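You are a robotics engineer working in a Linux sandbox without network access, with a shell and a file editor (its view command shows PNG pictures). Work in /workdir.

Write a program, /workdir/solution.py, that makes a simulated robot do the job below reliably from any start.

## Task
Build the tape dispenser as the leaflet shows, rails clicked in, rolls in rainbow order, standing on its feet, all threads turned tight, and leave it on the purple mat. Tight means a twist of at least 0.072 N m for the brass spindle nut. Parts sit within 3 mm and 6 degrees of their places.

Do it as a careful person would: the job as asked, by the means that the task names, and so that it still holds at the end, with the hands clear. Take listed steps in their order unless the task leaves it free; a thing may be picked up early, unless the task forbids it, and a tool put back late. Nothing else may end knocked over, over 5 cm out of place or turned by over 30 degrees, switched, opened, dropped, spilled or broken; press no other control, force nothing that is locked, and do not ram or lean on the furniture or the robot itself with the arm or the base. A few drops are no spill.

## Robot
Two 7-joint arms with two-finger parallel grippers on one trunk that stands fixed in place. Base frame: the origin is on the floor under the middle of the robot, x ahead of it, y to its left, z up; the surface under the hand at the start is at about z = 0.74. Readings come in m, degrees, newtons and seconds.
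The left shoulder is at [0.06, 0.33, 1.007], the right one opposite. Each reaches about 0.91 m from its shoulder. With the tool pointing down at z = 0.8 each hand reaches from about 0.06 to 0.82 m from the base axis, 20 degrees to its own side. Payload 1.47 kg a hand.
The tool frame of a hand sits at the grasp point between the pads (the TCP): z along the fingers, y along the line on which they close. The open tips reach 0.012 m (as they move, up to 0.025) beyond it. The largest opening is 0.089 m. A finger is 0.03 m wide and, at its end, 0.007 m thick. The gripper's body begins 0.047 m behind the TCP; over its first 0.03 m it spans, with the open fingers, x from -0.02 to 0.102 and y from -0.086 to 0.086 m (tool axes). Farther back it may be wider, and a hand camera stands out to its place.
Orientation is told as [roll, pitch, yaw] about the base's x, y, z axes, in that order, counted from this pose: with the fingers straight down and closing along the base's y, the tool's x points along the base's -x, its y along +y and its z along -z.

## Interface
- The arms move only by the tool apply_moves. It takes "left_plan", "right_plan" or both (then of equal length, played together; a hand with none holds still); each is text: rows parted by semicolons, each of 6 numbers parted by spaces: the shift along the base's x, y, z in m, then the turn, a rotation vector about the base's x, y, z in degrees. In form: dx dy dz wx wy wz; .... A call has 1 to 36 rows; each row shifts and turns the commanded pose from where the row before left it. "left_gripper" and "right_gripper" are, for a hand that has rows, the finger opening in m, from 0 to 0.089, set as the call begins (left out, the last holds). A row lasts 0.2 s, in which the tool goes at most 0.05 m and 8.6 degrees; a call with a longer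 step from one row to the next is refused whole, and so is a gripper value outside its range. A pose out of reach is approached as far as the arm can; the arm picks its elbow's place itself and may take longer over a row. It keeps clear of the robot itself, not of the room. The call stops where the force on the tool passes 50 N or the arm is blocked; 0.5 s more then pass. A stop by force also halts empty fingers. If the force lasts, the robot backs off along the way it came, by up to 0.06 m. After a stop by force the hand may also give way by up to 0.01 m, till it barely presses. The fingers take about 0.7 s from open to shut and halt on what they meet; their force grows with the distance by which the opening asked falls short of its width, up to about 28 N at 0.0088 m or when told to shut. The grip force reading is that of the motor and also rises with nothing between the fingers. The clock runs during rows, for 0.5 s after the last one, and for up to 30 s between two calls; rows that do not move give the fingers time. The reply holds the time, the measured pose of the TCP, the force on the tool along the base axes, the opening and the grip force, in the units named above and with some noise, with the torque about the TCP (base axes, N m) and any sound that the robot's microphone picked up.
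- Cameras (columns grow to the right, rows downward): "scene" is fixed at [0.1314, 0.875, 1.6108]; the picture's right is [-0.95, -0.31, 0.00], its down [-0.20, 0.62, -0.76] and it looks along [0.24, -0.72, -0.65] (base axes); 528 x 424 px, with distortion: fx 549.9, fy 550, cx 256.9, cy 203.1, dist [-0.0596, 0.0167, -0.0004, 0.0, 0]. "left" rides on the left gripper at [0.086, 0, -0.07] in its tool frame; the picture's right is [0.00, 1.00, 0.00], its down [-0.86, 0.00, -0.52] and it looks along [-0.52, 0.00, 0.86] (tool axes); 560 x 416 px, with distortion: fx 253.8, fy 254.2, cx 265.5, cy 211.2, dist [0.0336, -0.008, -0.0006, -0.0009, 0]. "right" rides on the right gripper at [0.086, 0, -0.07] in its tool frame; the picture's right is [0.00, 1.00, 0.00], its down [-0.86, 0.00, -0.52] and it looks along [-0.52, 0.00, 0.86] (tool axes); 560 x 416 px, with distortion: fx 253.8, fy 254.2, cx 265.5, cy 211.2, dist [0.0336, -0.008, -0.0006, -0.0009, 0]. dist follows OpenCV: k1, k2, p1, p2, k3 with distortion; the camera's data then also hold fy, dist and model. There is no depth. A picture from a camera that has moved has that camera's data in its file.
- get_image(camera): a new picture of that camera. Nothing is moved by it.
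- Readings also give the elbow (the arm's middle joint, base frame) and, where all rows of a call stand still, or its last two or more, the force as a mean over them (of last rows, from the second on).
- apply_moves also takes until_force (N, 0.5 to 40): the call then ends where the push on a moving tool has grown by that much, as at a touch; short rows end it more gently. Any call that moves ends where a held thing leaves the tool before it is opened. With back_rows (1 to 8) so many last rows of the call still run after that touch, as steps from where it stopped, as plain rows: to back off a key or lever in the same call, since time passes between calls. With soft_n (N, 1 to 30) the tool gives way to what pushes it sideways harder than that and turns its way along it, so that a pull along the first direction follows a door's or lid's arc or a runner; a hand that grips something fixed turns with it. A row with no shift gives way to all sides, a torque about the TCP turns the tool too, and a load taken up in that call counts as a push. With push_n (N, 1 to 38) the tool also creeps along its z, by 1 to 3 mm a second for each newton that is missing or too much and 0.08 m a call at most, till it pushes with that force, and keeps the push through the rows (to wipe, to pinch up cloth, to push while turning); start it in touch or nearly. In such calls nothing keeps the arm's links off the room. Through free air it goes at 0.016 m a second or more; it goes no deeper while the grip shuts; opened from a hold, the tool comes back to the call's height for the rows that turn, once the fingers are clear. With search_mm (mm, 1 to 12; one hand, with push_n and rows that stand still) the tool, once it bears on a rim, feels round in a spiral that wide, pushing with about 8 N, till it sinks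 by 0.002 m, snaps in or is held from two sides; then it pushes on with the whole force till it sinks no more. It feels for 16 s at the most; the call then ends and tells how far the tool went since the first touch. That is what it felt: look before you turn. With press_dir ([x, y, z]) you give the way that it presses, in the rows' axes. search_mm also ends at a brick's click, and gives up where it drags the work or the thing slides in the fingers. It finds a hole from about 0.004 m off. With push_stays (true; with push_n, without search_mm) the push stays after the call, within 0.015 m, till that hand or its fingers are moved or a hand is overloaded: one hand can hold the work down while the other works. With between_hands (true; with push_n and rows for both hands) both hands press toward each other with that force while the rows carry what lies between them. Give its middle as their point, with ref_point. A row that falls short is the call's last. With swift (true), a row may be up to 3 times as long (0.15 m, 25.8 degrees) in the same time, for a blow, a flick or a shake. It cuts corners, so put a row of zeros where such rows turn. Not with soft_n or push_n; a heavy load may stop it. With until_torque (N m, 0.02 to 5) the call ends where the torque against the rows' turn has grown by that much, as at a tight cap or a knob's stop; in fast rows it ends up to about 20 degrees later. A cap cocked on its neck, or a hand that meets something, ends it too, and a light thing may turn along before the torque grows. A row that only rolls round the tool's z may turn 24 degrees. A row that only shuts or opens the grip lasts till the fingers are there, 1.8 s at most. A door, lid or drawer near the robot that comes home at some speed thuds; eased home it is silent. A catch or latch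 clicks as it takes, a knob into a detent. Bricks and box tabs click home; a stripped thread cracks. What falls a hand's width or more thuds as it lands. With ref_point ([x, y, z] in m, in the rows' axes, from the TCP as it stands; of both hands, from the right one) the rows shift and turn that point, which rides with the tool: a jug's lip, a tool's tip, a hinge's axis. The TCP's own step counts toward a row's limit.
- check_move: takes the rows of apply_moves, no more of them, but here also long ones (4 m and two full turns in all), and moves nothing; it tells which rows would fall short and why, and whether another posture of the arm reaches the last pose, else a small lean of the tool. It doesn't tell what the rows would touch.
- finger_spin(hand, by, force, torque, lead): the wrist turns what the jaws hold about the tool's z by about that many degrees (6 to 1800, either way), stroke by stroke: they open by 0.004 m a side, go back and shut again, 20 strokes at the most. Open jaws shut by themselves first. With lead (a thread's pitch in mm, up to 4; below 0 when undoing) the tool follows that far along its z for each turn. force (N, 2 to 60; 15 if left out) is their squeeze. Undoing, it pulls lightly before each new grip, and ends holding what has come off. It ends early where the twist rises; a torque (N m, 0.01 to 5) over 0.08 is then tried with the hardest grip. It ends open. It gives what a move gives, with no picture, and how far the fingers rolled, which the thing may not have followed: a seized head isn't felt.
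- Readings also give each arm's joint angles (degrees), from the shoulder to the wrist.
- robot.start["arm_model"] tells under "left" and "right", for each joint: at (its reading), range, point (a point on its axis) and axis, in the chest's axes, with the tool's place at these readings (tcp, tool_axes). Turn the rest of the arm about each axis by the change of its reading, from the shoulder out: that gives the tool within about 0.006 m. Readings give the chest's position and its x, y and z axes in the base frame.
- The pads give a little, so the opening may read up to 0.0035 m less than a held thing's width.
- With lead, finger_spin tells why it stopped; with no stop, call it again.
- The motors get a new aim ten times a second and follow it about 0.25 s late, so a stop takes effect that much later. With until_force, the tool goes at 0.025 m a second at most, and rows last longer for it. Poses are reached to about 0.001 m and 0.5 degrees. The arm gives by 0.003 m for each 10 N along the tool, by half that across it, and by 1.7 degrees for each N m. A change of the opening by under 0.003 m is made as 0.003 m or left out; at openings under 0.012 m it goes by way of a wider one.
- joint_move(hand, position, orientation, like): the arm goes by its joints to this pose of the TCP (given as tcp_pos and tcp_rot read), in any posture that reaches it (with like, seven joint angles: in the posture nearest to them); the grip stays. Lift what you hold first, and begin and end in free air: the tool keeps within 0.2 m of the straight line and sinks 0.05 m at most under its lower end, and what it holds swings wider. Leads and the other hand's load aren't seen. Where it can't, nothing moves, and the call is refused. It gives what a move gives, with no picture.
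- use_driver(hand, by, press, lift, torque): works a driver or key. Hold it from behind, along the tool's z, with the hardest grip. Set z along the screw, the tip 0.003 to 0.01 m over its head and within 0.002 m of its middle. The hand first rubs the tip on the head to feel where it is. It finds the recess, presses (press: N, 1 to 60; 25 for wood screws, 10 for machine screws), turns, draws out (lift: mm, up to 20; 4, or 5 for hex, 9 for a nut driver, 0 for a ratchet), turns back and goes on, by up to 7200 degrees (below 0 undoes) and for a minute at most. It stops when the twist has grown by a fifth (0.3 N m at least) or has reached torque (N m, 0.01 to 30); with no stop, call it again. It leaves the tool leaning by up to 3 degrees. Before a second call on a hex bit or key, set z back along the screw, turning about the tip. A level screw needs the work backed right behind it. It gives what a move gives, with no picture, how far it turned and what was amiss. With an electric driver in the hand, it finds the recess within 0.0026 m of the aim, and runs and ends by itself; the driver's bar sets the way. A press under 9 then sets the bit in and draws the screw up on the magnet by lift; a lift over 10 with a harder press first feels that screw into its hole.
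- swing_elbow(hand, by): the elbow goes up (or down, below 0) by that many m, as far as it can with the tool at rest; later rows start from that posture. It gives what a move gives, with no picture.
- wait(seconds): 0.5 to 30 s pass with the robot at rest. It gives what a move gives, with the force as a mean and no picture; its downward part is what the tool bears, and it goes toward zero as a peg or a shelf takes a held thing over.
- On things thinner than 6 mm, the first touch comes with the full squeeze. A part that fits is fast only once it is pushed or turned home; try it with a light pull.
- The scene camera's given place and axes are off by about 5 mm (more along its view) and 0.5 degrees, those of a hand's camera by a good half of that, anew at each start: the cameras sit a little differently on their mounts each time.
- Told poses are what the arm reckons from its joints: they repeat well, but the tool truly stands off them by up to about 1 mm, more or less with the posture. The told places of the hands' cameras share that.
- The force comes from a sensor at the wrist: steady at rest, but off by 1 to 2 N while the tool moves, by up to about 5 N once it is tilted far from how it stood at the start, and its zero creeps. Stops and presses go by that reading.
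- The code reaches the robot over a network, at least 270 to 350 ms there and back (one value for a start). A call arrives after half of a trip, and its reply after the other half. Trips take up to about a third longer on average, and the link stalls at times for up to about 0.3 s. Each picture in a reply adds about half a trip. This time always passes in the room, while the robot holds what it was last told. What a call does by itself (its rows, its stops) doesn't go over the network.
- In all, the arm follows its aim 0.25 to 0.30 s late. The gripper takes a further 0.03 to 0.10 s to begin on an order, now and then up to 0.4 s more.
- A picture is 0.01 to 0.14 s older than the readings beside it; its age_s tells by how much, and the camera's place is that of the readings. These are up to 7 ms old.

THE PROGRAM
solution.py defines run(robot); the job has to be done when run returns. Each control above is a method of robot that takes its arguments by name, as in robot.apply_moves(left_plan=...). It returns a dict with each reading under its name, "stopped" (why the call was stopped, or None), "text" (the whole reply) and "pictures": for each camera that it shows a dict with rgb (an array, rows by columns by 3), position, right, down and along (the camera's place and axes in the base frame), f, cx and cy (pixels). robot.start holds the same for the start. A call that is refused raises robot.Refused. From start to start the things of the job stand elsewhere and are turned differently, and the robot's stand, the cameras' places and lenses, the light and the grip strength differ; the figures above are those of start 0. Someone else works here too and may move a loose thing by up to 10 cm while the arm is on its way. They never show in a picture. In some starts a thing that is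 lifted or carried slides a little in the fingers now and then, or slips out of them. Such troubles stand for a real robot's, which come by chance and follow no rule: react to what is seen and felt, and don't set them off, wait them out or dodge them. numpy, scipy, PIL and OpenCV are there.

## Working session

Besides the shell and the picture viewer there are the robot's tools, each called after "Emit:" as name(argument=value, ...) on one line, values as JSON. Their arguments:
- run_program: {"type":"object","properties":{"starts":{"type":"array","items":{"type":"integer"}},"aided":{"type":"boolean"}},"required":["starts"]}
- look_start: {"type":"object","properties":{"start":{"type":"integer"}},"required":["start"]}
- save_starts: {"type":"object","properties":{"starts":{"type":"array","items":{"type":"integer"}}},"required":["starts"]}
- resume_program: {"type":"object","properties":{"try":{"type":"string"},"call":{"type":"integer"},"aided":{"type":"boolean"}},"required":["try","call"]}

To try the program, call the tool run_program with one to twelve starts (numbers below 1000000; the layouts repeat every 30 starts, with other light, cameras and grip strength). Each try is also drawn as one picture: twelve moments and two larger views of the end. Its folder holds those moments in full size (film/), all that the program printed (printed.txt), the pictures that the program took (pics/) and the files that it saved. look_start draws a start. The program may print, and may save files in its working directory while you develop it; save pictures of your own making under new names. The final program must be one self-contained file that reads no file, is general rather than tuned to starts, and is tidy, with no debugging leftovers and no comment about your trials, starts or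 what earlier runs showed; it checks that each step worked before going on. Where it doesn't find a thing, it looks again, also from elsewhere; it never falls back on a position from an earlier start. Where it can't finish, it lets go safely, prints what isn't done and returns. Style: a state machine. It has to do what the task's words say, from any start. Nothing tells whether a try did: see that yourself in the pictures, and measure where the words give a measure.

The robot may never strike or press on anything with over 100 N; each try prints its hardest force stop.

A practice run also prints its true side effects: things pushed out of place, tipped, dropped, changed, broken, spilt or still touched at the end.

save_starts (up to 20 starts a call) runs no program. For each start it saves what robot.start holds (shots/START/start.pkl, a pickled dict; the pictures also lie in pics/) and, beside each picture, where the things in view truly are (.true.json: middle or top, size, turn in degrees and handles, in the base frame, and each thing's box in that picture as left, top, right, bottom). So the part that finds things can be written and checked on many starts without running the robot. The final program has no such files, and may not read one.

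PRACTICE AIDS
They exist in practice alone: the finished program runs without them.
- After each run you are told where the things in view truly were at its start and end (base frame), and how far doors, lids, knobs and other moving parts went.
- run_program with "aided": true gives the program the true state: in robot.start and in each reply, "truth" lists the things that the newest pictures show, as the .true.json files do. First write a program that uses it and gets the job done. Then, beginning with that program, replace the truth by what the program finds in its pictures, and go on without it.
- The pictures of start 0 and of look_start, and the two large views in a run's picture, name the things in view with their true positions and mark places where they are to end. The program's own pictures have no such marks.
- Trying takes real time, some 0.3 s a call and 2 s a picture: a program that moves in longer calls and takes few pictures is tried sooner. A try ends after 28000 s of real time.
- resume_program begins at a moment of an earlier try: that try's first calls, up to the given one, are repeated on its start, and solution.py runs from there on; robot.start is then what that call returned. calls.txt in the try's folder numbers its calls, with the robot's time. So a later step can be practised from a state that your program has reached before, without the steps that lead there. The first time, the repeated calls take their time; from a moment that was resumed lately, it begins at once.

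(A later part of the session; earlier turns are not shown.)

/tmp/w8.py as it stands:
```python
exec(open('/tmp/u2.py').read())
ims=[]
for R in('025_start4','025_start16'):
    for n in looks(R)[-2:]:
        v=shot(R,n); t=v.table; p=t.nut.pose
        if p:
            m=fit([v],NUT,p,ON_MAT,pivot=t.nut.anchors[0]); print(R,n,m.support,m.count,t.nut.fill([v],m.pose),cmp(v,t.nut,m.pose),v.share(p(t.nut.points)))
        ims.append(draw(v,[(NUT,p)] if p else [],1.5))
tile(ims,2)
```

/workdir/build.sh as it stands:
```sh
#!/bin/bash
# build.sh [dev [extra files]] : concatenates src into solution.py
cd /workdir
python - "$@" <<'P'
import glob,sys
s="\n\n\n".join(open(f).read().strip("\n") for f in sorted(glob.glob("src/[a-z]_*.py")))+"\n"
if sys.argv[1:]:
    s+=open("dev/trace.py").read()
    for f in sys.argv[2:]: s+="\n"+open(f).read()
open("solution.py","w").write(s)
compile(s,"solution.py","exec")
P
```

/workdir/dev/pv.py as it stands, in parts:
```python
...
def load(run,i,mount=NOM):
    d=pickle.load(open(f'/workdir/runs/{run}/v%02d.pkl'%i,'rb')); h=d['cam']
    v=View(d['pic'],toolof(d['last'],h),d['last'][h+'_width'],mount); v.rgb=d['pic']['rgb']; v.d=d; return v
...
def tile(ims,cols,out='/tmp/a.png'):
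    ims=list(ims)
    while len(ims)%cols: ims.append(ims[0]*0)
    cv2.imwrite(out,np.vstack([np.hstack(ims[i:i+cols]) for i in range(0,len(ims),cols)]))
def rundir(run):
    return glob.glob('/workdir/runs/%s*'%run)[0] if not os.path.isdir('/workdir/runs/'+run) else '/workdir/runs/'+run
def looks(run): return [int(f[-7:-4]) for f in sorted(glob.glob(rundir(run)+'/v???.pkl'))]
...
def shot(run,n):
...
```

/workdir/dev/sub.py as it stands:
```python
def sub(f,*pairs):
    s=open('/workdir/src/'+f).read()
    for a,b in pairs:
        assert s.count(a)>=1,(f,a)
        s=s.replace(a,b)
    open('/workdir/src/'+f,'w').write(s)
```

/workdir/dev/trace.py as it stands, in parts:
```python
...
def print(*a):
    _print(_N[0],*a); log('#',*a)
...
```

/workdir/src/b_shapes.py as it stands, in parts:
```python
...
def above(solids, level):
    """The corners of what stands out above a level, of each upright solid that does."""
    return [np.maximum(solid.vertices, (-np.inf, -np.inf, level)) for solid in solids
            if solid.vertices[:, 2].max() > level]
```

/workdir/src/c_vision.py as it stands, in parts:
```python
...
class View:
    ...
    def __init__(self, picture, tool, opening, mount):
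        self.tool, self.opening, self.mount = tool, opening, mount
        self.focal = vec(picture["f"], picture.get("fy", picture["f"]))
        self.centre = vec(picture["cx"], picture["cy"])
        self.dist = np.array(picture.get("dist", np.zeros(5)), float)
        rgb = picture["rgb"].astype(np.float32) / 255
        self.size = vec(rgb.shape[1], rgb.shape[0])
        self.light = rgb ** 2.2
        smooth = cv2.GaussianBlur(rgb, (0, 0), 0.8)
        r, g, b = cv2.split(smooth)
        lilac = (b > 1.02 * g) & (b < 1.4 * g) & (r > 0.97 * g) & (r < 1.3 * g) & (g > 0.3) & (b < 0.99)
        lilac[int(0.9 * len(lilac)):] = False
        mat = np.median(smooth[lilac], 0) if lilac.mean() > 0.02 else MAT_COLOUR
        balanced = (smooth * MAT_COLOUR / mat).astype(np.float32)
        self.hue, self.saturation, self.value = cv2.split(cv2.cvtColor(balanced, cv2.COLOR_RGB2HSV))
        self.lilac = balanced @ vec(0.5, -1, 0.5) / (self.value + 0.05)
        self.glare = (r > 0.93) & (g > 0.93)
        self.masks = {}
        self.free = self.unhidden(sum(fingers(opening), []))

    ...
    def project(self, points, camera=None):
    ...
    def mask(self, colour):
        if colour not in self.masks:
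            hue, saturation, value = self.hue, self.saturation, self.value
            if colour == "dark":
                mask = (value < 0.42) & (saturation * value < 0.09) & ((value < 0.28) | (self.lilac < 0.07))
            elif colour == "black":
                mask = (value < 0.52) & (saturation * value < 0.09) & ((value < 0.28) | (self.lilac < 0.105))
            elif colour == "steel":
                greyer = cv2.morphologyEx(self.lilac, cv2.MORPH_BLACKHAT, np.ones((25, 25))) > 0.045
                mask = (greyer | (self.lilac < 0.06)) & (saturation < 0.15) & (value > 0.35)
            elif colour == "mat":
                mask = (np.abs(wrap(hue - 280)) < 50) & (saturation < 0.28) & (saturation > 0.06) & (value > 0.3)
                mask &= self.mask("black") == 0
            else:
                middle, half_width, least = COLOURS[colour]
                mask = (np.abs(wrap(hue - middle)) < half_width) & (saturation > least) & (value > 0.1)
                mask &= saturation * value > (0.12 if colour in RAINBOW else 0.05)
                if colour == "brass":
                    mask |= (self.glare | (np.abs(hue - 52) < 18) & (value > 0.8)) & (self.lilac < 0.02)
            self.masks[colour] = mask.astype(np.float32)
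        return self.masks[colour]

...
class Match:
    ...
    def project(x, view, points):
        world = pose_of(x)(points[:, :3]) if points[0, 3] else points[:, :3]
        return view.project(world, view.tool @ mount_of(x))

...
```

View /tmp/a.png

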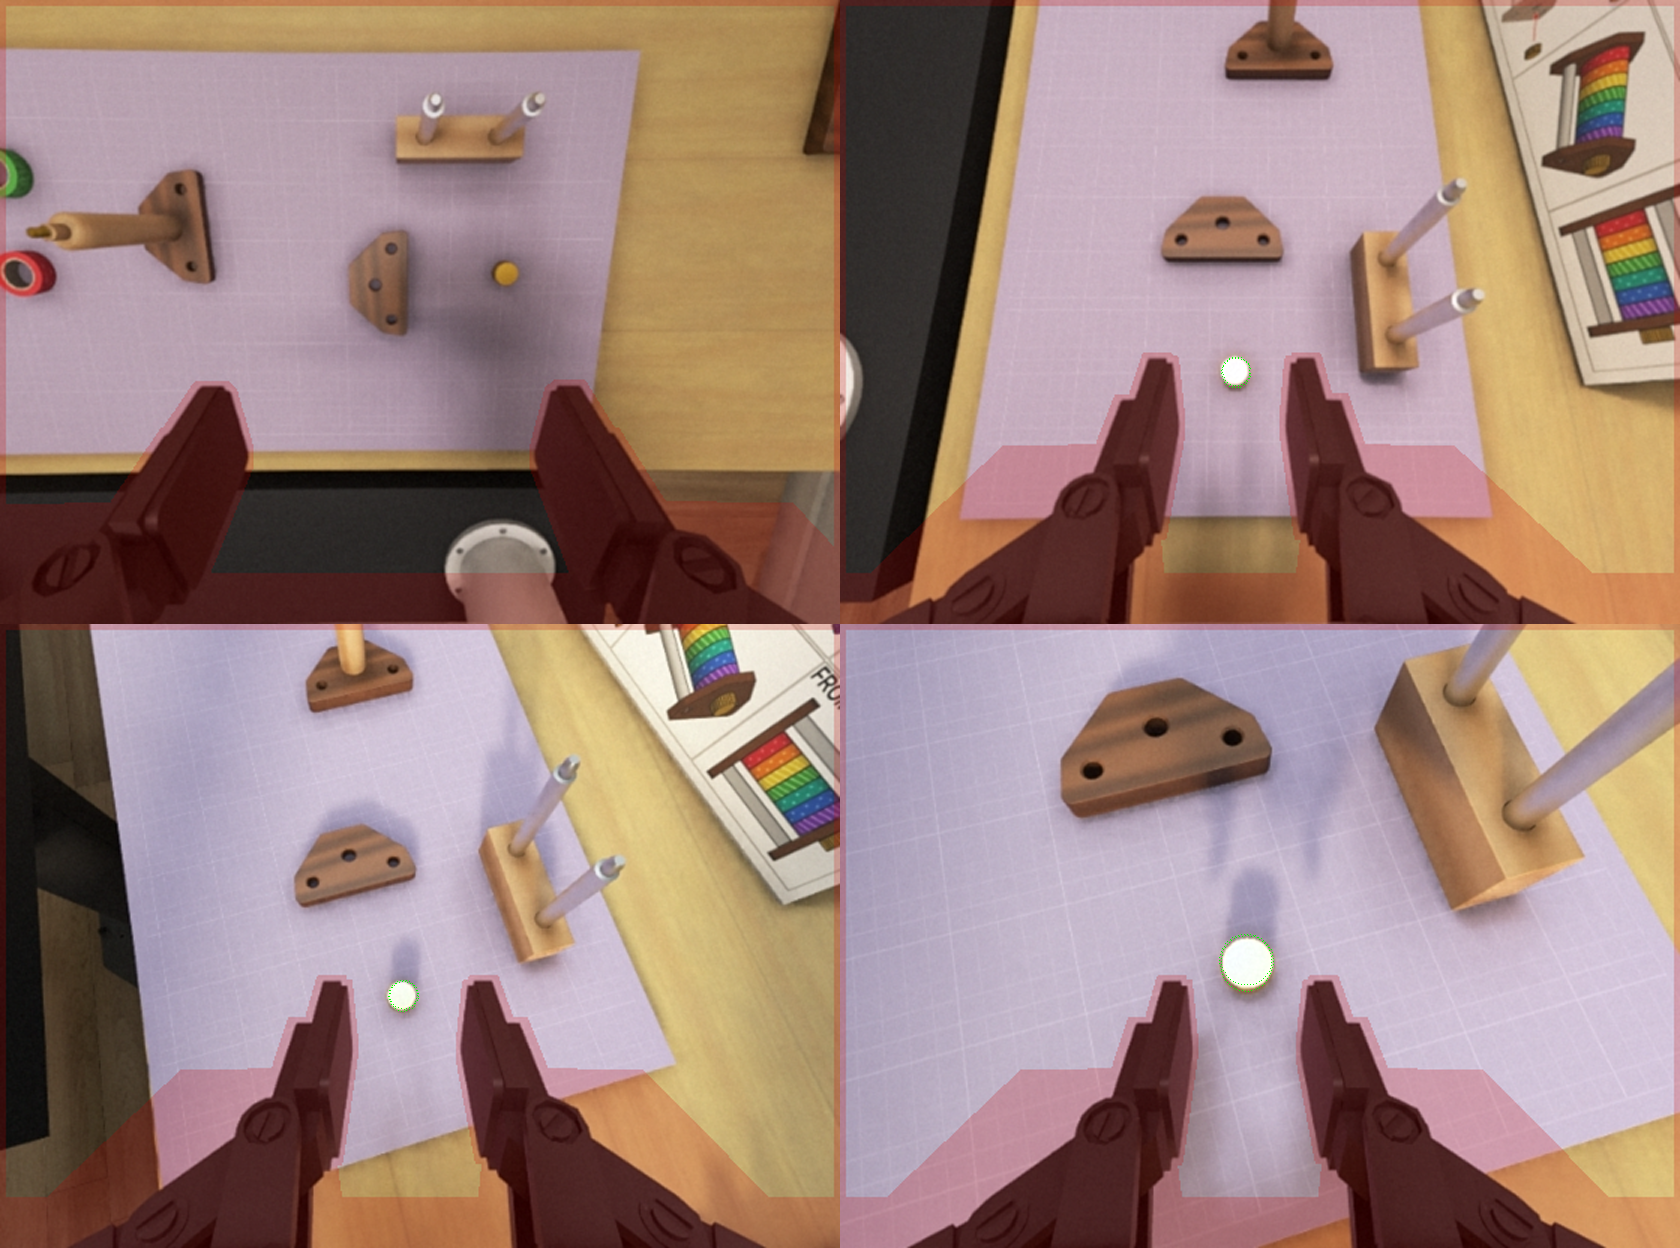

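```bash
cd /workdir && python - <<'E'
exec(open('dev/sub.py').read())
sub('c_vision.py',
('''        self.glare = (r > 0.93) & (g > 0.93)
''','''        self.glare = (r > 0.93) & (g > 0.93) & (g > (r + b) / 2 - 0.02)
'''),
('''mask |= (self.glare | (np.abs(hue - 52) < 18) & (value > 0.8)) & (self.lilac < 0.02)''',
'''mask |= self.glare | (np.abs(hue - 52) < 18) & (value > 0.8) & (self.lilac < 0.02)'''))
E
python /tmp/w8.py; ./build.sh dev dev/e12.py
```

```text
025_start4 11 0.7 60 0.7744361162185669 err [ 0.1 -0.2  0. ] tilt 0/0.0 1.0
025_start16 11 0.7704918032786885 61 0.785977840423584 err [-0.   0.2  0. ] tilt 0/0.0 1.0
025_start16 13 0.6909090909090909 110 0.8089888095855713 err [0.  1.4 0. ] tilt 0/0.0 1.0
```

Emit:
run_program(starts=[4,16], aided=true)

```text
start 4: the program crashed; ended at 119 s after 51 calls; force stops 0; side effects: none; picture: runs/026_start4/film.png
truly, at the start (base frame, m): purple mat top [0.402, -0.011, 0.752], turned -90.0 degrees; dispenser frame middle [0.447, -0.014, 0.822], turned -90.0 degrees; red washi roll middle [0.407, 0.124, 0.759], turned 90.0 degrees; orange washi roll middle [0.492, 0.264, 0.759], turned 90.0 degrees; yellow washi roll middle [0.407, 0.264, 0.759], turned 90.0 degrees; green washi roll middle [0.492, 0.124, 0.759], turned 90.0 degrees; teal washi roll middle [0.492, 0.194, 0.759], turned 90.0 degrees; blue washi roll middle [0.407, 0.334, 0.759], turned 90.0 degrees; purple washi roll middle [0.492, 0.334, 0.759], turned 90.0 degrees; end plate middle [0.397, -0.194, 0.758], turned -90.0 degrees; tape rail middle [0.517, -0.233, 0.819], turned 90.0 degrees; tape rail middle [0.517, -0.289, 0.819], turned 90.0 degrees; brass spindle nut middle [0.407, -0.311, 0.759], turned 90.0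 degrees; purple project board middle [0.402, -0.011, 0.764], turned -90.0 degrees; black washi roll middle [0.407, 0.194, 0.759], turned 90.0 degrees; dispenser leaflet middle [0.76, -0.104, 0.873], turned -87.0 degrees
truly, at the end (base frame, m): purple mat top [0.402, -0.011, 0.752], turned -90.0 degrees; dispenser frame middle [0.447, -0.014, 0.822], turned -90.0 degrees; red washi roll middle [0.407, 0.124, 0.759], turned 90.0 degrees; orange washi roll middle [0.492, 0.264, 0.759], turned 90.0 degrees; yellow washi roll middle [0.407, 0.264, 0.759], turned 90.0 degrees; green washi roll middle [0.492, 0.124, 0.759], turned 90.0 degrees; teal washi roll middle [0.492, 0.194, 0.759], turned 90.0 degrees; blue washi roll middle [0.407, 0.334, 0.759], turned 90.0 degrees; purple washi roll middle [0.492, 0.334, 0.759], turned 90.0 degrees; end plate middle [0.397, -0.194, 0.758], turned -90.0 degrees; tape rail middle [0.517, -0.233, 0.819], turned 90.0 degrees; tape rail middle [0.517, -0.289, 0.819], turned 90.0 degrees; brass spindle nut middle [0.273, 0.015, 0.759], turned -16.0 degrees; purple project board middle [0.402, -0.011, 0.764], turned -90.0 degrees; black washi roll middle [0.407, 0.194, 0.759], turned 90.0 degrees
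21 axis [-0.7584  0.4948  0.4242]
50 axis [-0.5402  0.3508 -0.7649]
Traceback (most recent call last):
  File "solution.py", line 1937, in run
    put(50); around()
             ~~~~~~^^
  File "solution.py", line 1922, in around
    H.travel(arm,Pose(vec(c[0]-0.06,c[1],1.02),tool_axes(0,17)),0.036); H.look(arm)
    ~~~~~~~~^^^^^^^^^^^^^^^^^^^^^^^^^^^^^^^^^^^^^^^^^^^^^^^^^^^^^^^^^^
  File "solution.py", line 1313, in travel
    self.route(arm, goal, opening)
    ~~~~~~~~~~^^^^^^^^^^^^^^^^^^^^
  File "solution.py", line 1297, in route
    raise Setback(f"the {arm.hand} hand did not get through")
<run_path>.Setback: the right hand did not get through

start 16: the program ran to its end; ended at 144 s after 66 calls; force stops 0; side effects: none; picture: runs/026_start16/film.png
truly, at the start (base frame, m): purple mat top [0.475, -0.135, 0.752], turned -89.0 degrees; dispenser frame middle [0.52, -0.137, 0.822], turned -89.0 degrees; red washi roll middle [0.479, 0.001, 0.759], turned 91.0 degrees; orange washi roll middle [0.562, 0.142, 0.759], turned 91.0 degrees; yellow washi roll middle [0.477, 0.141, 0.759], turned 91.0 degrees; green washi roll middle [0.564, 0.002, 0.759], turned 91.0 degrees; teal washi roll middle [0.563, 0.072, 0.759], turned 91.0 degrees; blue washi roll middle [0.476, 0.21, 0.759], turned 91.0 degrees; purple washi roll middle [0.561, 0.212, 0.759], turned 91.0 degrees; end plate middle [0.473, -0.318, 0.758], turned -89.0 degrees; tape rail middle [0.593, -0.355, 0.819], turned 91.0 degrees; tape rail middle [0.594, -0.411, 0.819], turned 91.0 degrees; brass spindle nut middle [0.484, -0.434, 0.759], turned 91.0 degrees; purple project board middle [0.475, -0.135, 0.764], turned -89.0 degrees; black washi roll middle [0.478, 0.071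, 0.759], turned 91.0 degrees
truly, at the end (base frame, m): purple mat top [0.475, -0.135, 0.752], turned -89.0 degrees; dispenser frame middle [0.52, -0.137, 0.822], turned -89.0 degrees; red washi roll middle [0.479, 0.001, 0.759], turned 91.0 degrees; orange washi roll middle [0.562, 0.142, 0.759], turned 91.0 degrees; yellow washi roll middle [0.477, 0.141, 0.759], turned 91.0 degrees; green washi roll middle [0.564, 0.002, 0.759], turned 91.0 degrees; teal washi roll middle [0.563, 0.072, 0.759], turned 91.0 degrees; blue washi roll middle [0.476, 0.21, 0.759], turned 91.0 degrees; purple washi roll middle [0.561, 0.212, 0.759], turned 91.0 degrees; end plate middle [0.473, -0.318, 0.758], turned -89.0 degrees; tape rail middle [0.593, -0.355, 0.819], turned 91.0 degrees; tape rail middle [0.594, -0.411, 0.819], turned 91.0 degrees; brass spindle nut middle [0.345, -0.104, 0.759], turned -71.0 degrees; purple project board middle [0.475, -0.135, 0.764], turned -89.0 degrees; black washi roll middle [0.478, 0.071, 0.759], turned 91.0 degrees
21 axis [-0.5473  0.7205  0.4258]
48 axis [-0.3902  0.5141 -0.7638]
```

```bash
cd /workdir && cat > /tmp/w7.py <<'E'
exec(open('/tmp/u2.py').read())
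ims=[]
for R in ('026_start4','026_start16'):
    for n in looks(R):
        if n<21: continue
        d=pickle.load(open(rundir(R)+'/v%03d.pkl'%n,'rb'))
        T=[x for x in d.get('truth') or [] if x['name']=='brass spindle nut']
        if T:
            v=shot(R,n); c=v.project(np.array(T[0]['centre'])); print(R,n,T[0]['centre'],T[0]['tilt'],T[0]['yaw'])
            x0=int(np.clip(c[0]-30,0,500)); y0=int(np.clip(c[1]-30,0,356))
            ims.append(cv2.resize(v.rgb[y0:y0+60,x0:x0+60,::-1],None,fx=4,fy=4,interpolation=cv2.INTER_CUBIC))
tile(ims,7)
E
python /tmp/w7.py; tail -4 runs/026_start4/trace.txt | cut -c1-400
```

```text
026_start4 23 [0.276, 0.009, 0.762] 90 57.0
026_start4 25 [0.276, 0.009, 0.762] 90 57.0
026_start4 27 [0.276, 0.009, 0.762] 90 57.0
026_start4 30 [0.276, 0.009, 0.762] 90 57.0
026_start4 32 [0.276, 0.009, 0.762] 90 57.0
026_start4 36 [0.276, 0.009, 0.762] 90 57.0
026_start4 38 [0.276, 0.009, 0.762] 90 57.0
026_start16 23 [0.349, -0.109, 0.762] 90 -144.0
026_start16 25 [0.349, -0.109, 0.762] 90 -144.0
026_start16 27 [0.349, -0.109, 0.762] 90 -144.0
026_start16 30 [0.349, -0.109, 0.762] 90 -144.0
026_start16 32 [0.349, -0.109, 0.762] 90 -144.0
026_start16 35 [0.349, -0.109, 0.762] 90 -144.0
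026_start16 37 [0.349, -0.109, 0.762] 90 -144.0
026_start16 50 [0.345, -0.104, 0.759] 180 -71.0
026_start16 52 [0.345, -0.104, 0.759] 180 -71.0
026_start16 54 [0.345, -0.104, 0.759] 180 -71.0
026_start16 57 [0.345, -0.104, 0.759] 180 -71.0
026_start16 59 [0.345, -0.104, 0.759] 180 -71.0
026_start16 62 [0.345, -0.104, 0.759] 180 -71.0
026_start16 64 [0.345, -0.104, 0.759] 180 -71.0
49 t116 apply r 4 {'right_gripper': 0.0361} [0.2677, 0.0181, 0.7801] [-0.2, 49.9, 147.0] F [-0.1, -0.7, -0.5] T [0.04, -0.05, 0.08] w 0.0358 0.1 q [109, 27, -29, 128, -39, 57, 143]  
50 t118 apply r 5 {} [0.2284, 0.042, 0.8187] [-0.2, 49.9, 147.0] F [0.4, -1.3, -0.6] T [0.09, -0.01, 0.1] w 0.0358 0.1 q [112, 24, -27, 124, -36, 66, 142]  
# axis [-0.5402  0.3508 -0.7649]
51 t119 apply r 12 {'right_gripper': 0.036} [0.2287, 0.042, 0.8568] [0.1, 50.0, 147.2] F [0.3, -1.0, -0.4] T [0.07, -0.01, 0.08] w 0.0358 0.1 q [113, 18, -27, 123, -37, 72, 140]  ['right hand out of reach, approached as far as the arm can: row 2 (row 2: the arm would meet the other arm; short by 0.039 m and 0.0 degrees)']
```

View /tmp/a.png

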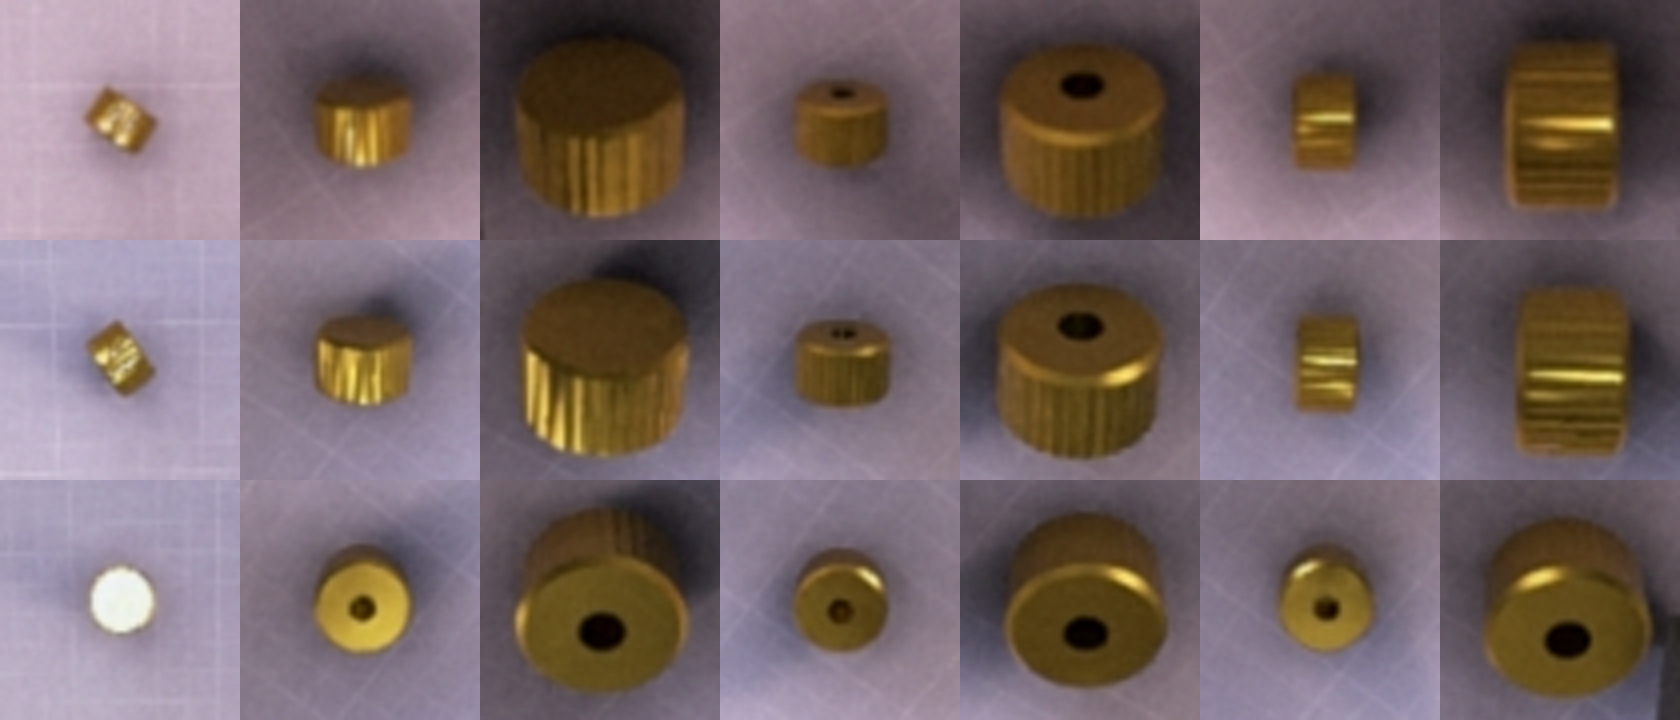

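```bash
cd /workdir
for f in runs/01[4-9]*/trace.txt runs/02[0-2]*/trace.txt; do grep -n -B3 "left the tool\|slipped out" $f | sed -E 's/ q \[[^]]*\]//; s/ T \[[^]]*\]//' | grep -v "^--" | cut -c1-190 | sed "s|^|${f:5:11} |"; done | head -90
```

```text
014_start0/ 127-178 t341 apply r 4 {'right_gripper': 0.0} [0.3773, 0.1683, 0.7776] [0.0, -0.1, -59.9] F [-0.3, 0.0, 0.2] w 0.0401 27.9  
014_start0/ 128-179 t342 apply r 2 {} [0.3781, 0.1681, 0.7874] [0.0, -0.1, -59.9] F [-0.1, 0.0, -0.1] w 0.0401 27.8  
014_start0/ 129-== FIT after call 179 t342 cpu 4
014_start0/ 130:180 t344 apply r 20 {} [0.3771, 0.0847, 0.8314] [-0.1, 0.2, -67.2] F [-0.3, 0.0, -0.3] w 0.0 22.8 stopped in row 5 (right hand): the held thing left the tool; the commanded pose is now t
014_start0/ 131-   LOSE blue roll
014_start0/ 132:# Setback: the blue roll slipped out of the fingers.
014_start0/ 249-259 t495 apply r 2 {} [0.3789, -0.1707, 0.9251] [0.2, -0.1, 81.3] F [0.0, -0.2, -0.2] w 0.0216 28.1  
014_start0/ 250-260 t496 apply r 2 {} [0.3778, -0.171, 0.925] [0.2, -0.1, 81.3] F [0.1, 0.0, -0.2] w 0.0216 28.3  
014_start0/ 251-261 t499 apply r 10 {'until_force': 3} [0.3781, -0.1705, 0.9183] [0.2, -0.1, 81.3] F [0.3, -0.1, 0.5] w 0.0216 28.3 stopped in row 9 (right hand): the force on the tool changed by as muc
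014_start0/ 252:262 t505 apply r 33 {} [0.3778, -0.1686, 0.918] [0.4, -0.2, -100.3] F [-0.6, -0.4, 0.3] w 0.0 21.8 stopped in row 23 (right hand): the held thing left the tool; the commanded pose is now
014_start0/ 253-   LOSE nut
014_start0/ 254:# Setback: the nut slipped out of the fingers.
015_start0/ 1-# start [ 0.3802 -0.4398  1.0157] -123 0.0 [0.1 0.  0.1] [-0.02  0.   -0.01] L [-0.3  0.8 -0.7] [-0.12  0.04  0.09] 0.0 [('dispenser frame', [0.279, -0.364, 0.775], 54.0, 98), ('brass spin
015_start0/ 2-262 t505 apply r 4 {} [0.3803, -0.4399, 1.0153] [0.4, -0.2, 85.5] F [0.1, 0.0, 0.3] w 0.0 21.6  
015_start0/ 3-   LOSE nut
015_start0/ 4:# the nut slipped out of the fingers
018_start15 360-231 t465 apply r 4 {'right_gripper': 0.0} [0.53, -0.5395, 0.7813] [0.1, -0.3, -89.9] F [0.3, 0.7, 0.6] w 0.0209 28.1  
018_start15 361-232 t466 apply r 2 {} [0.5299, -0.5394, 0.7911] [0.1, -0.3, -89.9] F [0.3, 0.8, -0.3] w 0.0209 28.0  
018_start15 362-== FIT after call 232 t466 cpu 10
018_start15 363:233 t468 apply r 21 {} [0.5034, -0.4523, 0.8328] [0.1, -0.1, -76.7] F [0.2, 0.5, 0.0] w 0.0 21.7 stopped in row 6 (right hand): the held thing left the tool; the commanded pose is now th
018_start15 364-   LOSE nut
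018_start15 365:# Setback: the nut slipped out of the fingers.
021_start1/ 135-85 t179 apply r 4 {'right_gripper': 0.0} [0.5078, 0.0726, 0.7791] [0.1, 0.1, 150.2] F [0.4, 0.1, 0.6] w 0.04 27.9  
021_start1/ 136-86 t180 apply r 2 {} [0.5076, 0.0726, 0.7888] [0.0, 0.0, 150.2] F [0.8, -0.2, -0.1] w 0.04 27.8  
021_start1/ 137-== FIT after call 86 t180 cpu 7
021_start1/ 138:87 t182 apply r 17 {} [0.4721, 0.0224, 0.8123] [-0.4, 0.2, 147.2] F [0.5, 0.0, 0.3] w 0.0 19.7 stopped in row 4 (right hand): the held thing left the tool; the commanded pose is now the 
021_start1/ 139:# Setback: the orange roll slipped out of the fingers.
022_start14 145-106 t209 apply r 4 {'right_gripper': 0.0} [0.5181, 0.0431, 0.7793] [0.0, 0.0, 165.4] F [0.4, 0.3, 0.4] w 0.0389 27.9  
022_start14 146-107 t211 apply r 2 {} [0.5181, 0.0432, 0.7892] [0.0, 0.0, 165.4] F [0.3, 0.2, 0.1] w 0.0389 28.0  
022_start14 147-== FIT after call 107 t211 cpu 6
022_start14 148:108 t213 apply r 12 {} [0.5031, 0.005, 0.8854] [0.1, 0.0, 162.5] F [0.5, 0.2, 0.0] w 0.0 21.9 stopped in row 4 (right hand): the held thing left the tool; the commanded pose is now the m
022_start14 149:# Setback: the red roll slipped out of the fingers.
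022_start20 160-101 t208 apply l 4 {'left_gripper': 0.0} [0.4269, 0.2177, 0.7786] [0.2, 0.1, -150.1] F [0.7, 0.0, -0.4] w 0.04 28.0  
022_start20 161-102 t209 apply l 2 {} [0.4268, 0.2177, 0.7885] [0.2, 0.1, -150.1] F [0.5, 0.0, -0.7] w 0.04 27.9  
022_start20 162-== FIT after call 102 t209 cpu 7
022_start20 163:103 t212 apply l 17 {} [0.4526, -0.0047, 0.934] [-0.2, 0.1, -172.6] F [0.4, 0.2, -0.3] w 0.0 21.3 stopped in row 12 (left hand): the held thing left the tool; the commanded pose is now t
022_start20 164:# Setback: the yellow roll slipped out of the fingers.
022_start20 205-128 t256 apply l 4 {'left_gripper': 0.0} [0.5163, 0.0799, 0.7792] [0.1, 0.0, -165.2] F [0.6, 0.2, -0.4] w 0.0389 27.8  
022_start20 206-129 t258 apply l 2 {} [0.5161, 0.0799, 0.7894] [0.2, 0.0, -165.2] F [0.6, 0.2, -0.7] w 0.0389 28.3  
022_start20 207-== FIT after call 129 t258 cpu 11
022_start20 208:130 t260 apply l 13 {} [0.4788, -0.014, 0.9377] [0.0, 0.0, -169.7] F [0.5, 0.1, -0.2] w 0.0 22.7 stopped in row 8 (left hand): the held thing left the tool; the commanded pose is now the
022_start20 209:# Setback: the green roll slipped out of the fingers.
022_start29 538-331 t693 apply r 4 {'right_gripper': 0.0} [0.5592, -0.3896, 0.7812] [-0.2, -0.1, -44.8] F [-0.1, 0.1, 0.3] w 0.0216 28.7  
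022_start29 539-332 t694 apply r 2 {} [0.5593, -0.3901, 0.7907] [-0.2, -0.1, -44.8] F [-0.5, 0.3, -0.7] w 0.0216 27.6  
022_start29 540-== FIT after call 332 t694 cpu 28
022_start29 541:333 t698 apply r 19 {} [0.5141, -0.1142, 0.9351] [-0.2, -0.1, 3.5] F [-0.1, 0.2, 0.0] w 0.0 21.9 stopped in row 14 (right hand): the held thing left the tool; the commanded pose is now t
022_start29 542:# Setback: the nut slipped out of the fingers.
022_start3/ 281-187 t381 apply l 4 {'left_gripper': 0.0} [0.5214, 0.2085, 0.7785] [0.3, 0.0, -179.9] F [0.5, 0.1, 0.2] w 0.04 27.5  
022_start3/ 282-188 t382 apply l 2 {} [0.5211, 0.2086, 0.7883] [0.3, 0.0, -179.9] F [0.5, -0.1, 0.1] w 0.04 27.7  
022_start3/ 283-== FIT after call 188 t382 cpu 12
022_start3/ 284:189 t386 apply l 19 {} [0.4435, -0.0302, 0.9138] [0.1, 0.2, 160.1] F [0.3, 0.4, 0.1] w 0.0 20.7 stopped in row 13 (left hand): the held thing left the tool; the commanded pose is now the
022_start3/ 285:# Setback: the blue roll slipped out of the fingers.
022_start3/ 395-260 t530 apply r 4 {'right_gripper': 0.0} [0.5119, -0.4346, 0.7802] [0.0, -0.2, -60.0] F [0.2, -0.6, 0.2] w 0.0212 28.1  
022_start3/ 396-261 t531 apply r 2 {} [0.5115, -0.4349, 0.7897] [-0.1, -0.1, -60.0] F [0.2, -0.7, -0.1] w 0.0212 28.3  
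022_start3/ 397-== FIT after call 261 t531 cpu 17
022_start3/ 398:262 t534 apply r 18 {} [0.4819, -0.2958, 0.8316] [-0.1, -0.2, -40.3] F [0.4, -0.8, 0.3] w 0.0 21.9 stopped in row 8 (right hand): the held thing left the tool; the commanded pose is now 
022_start3/ 399:# Setback: the nut slipped out of the fingers.
022_start8/ 289-185 t376 apply l 4 {'left_gripper': 0.0} [0.6384, 0.348, 0.7789] [-0.2, -0.1, -149.9] F [-0.1, -0.3, 0.3] w 0.0399 27.4  
022_start8/ 290-186 t378 apply l 2 {} [0.6383, 0.3479, 0.7897] [-0.2, -0.1, -149.9] F [0.0, 0.0, 0.0] w 0.0399 28.1  
022_start8/ 291-== FIT after call 186 t378 cpu 12
022_start8/ 292:187 t380 apply l 20 {} [0.5912, 0.2177, 0.8122] [-0.2, 0.0, -164.5] F [0.0, -0.3, -0.1] w 0.0 22.7 stopped in row 8 (left hand): the held thing left the tool; the commanded pose is now t
022_start8/ 293:# Setback: the purple roll slipped out of the fingers.
```

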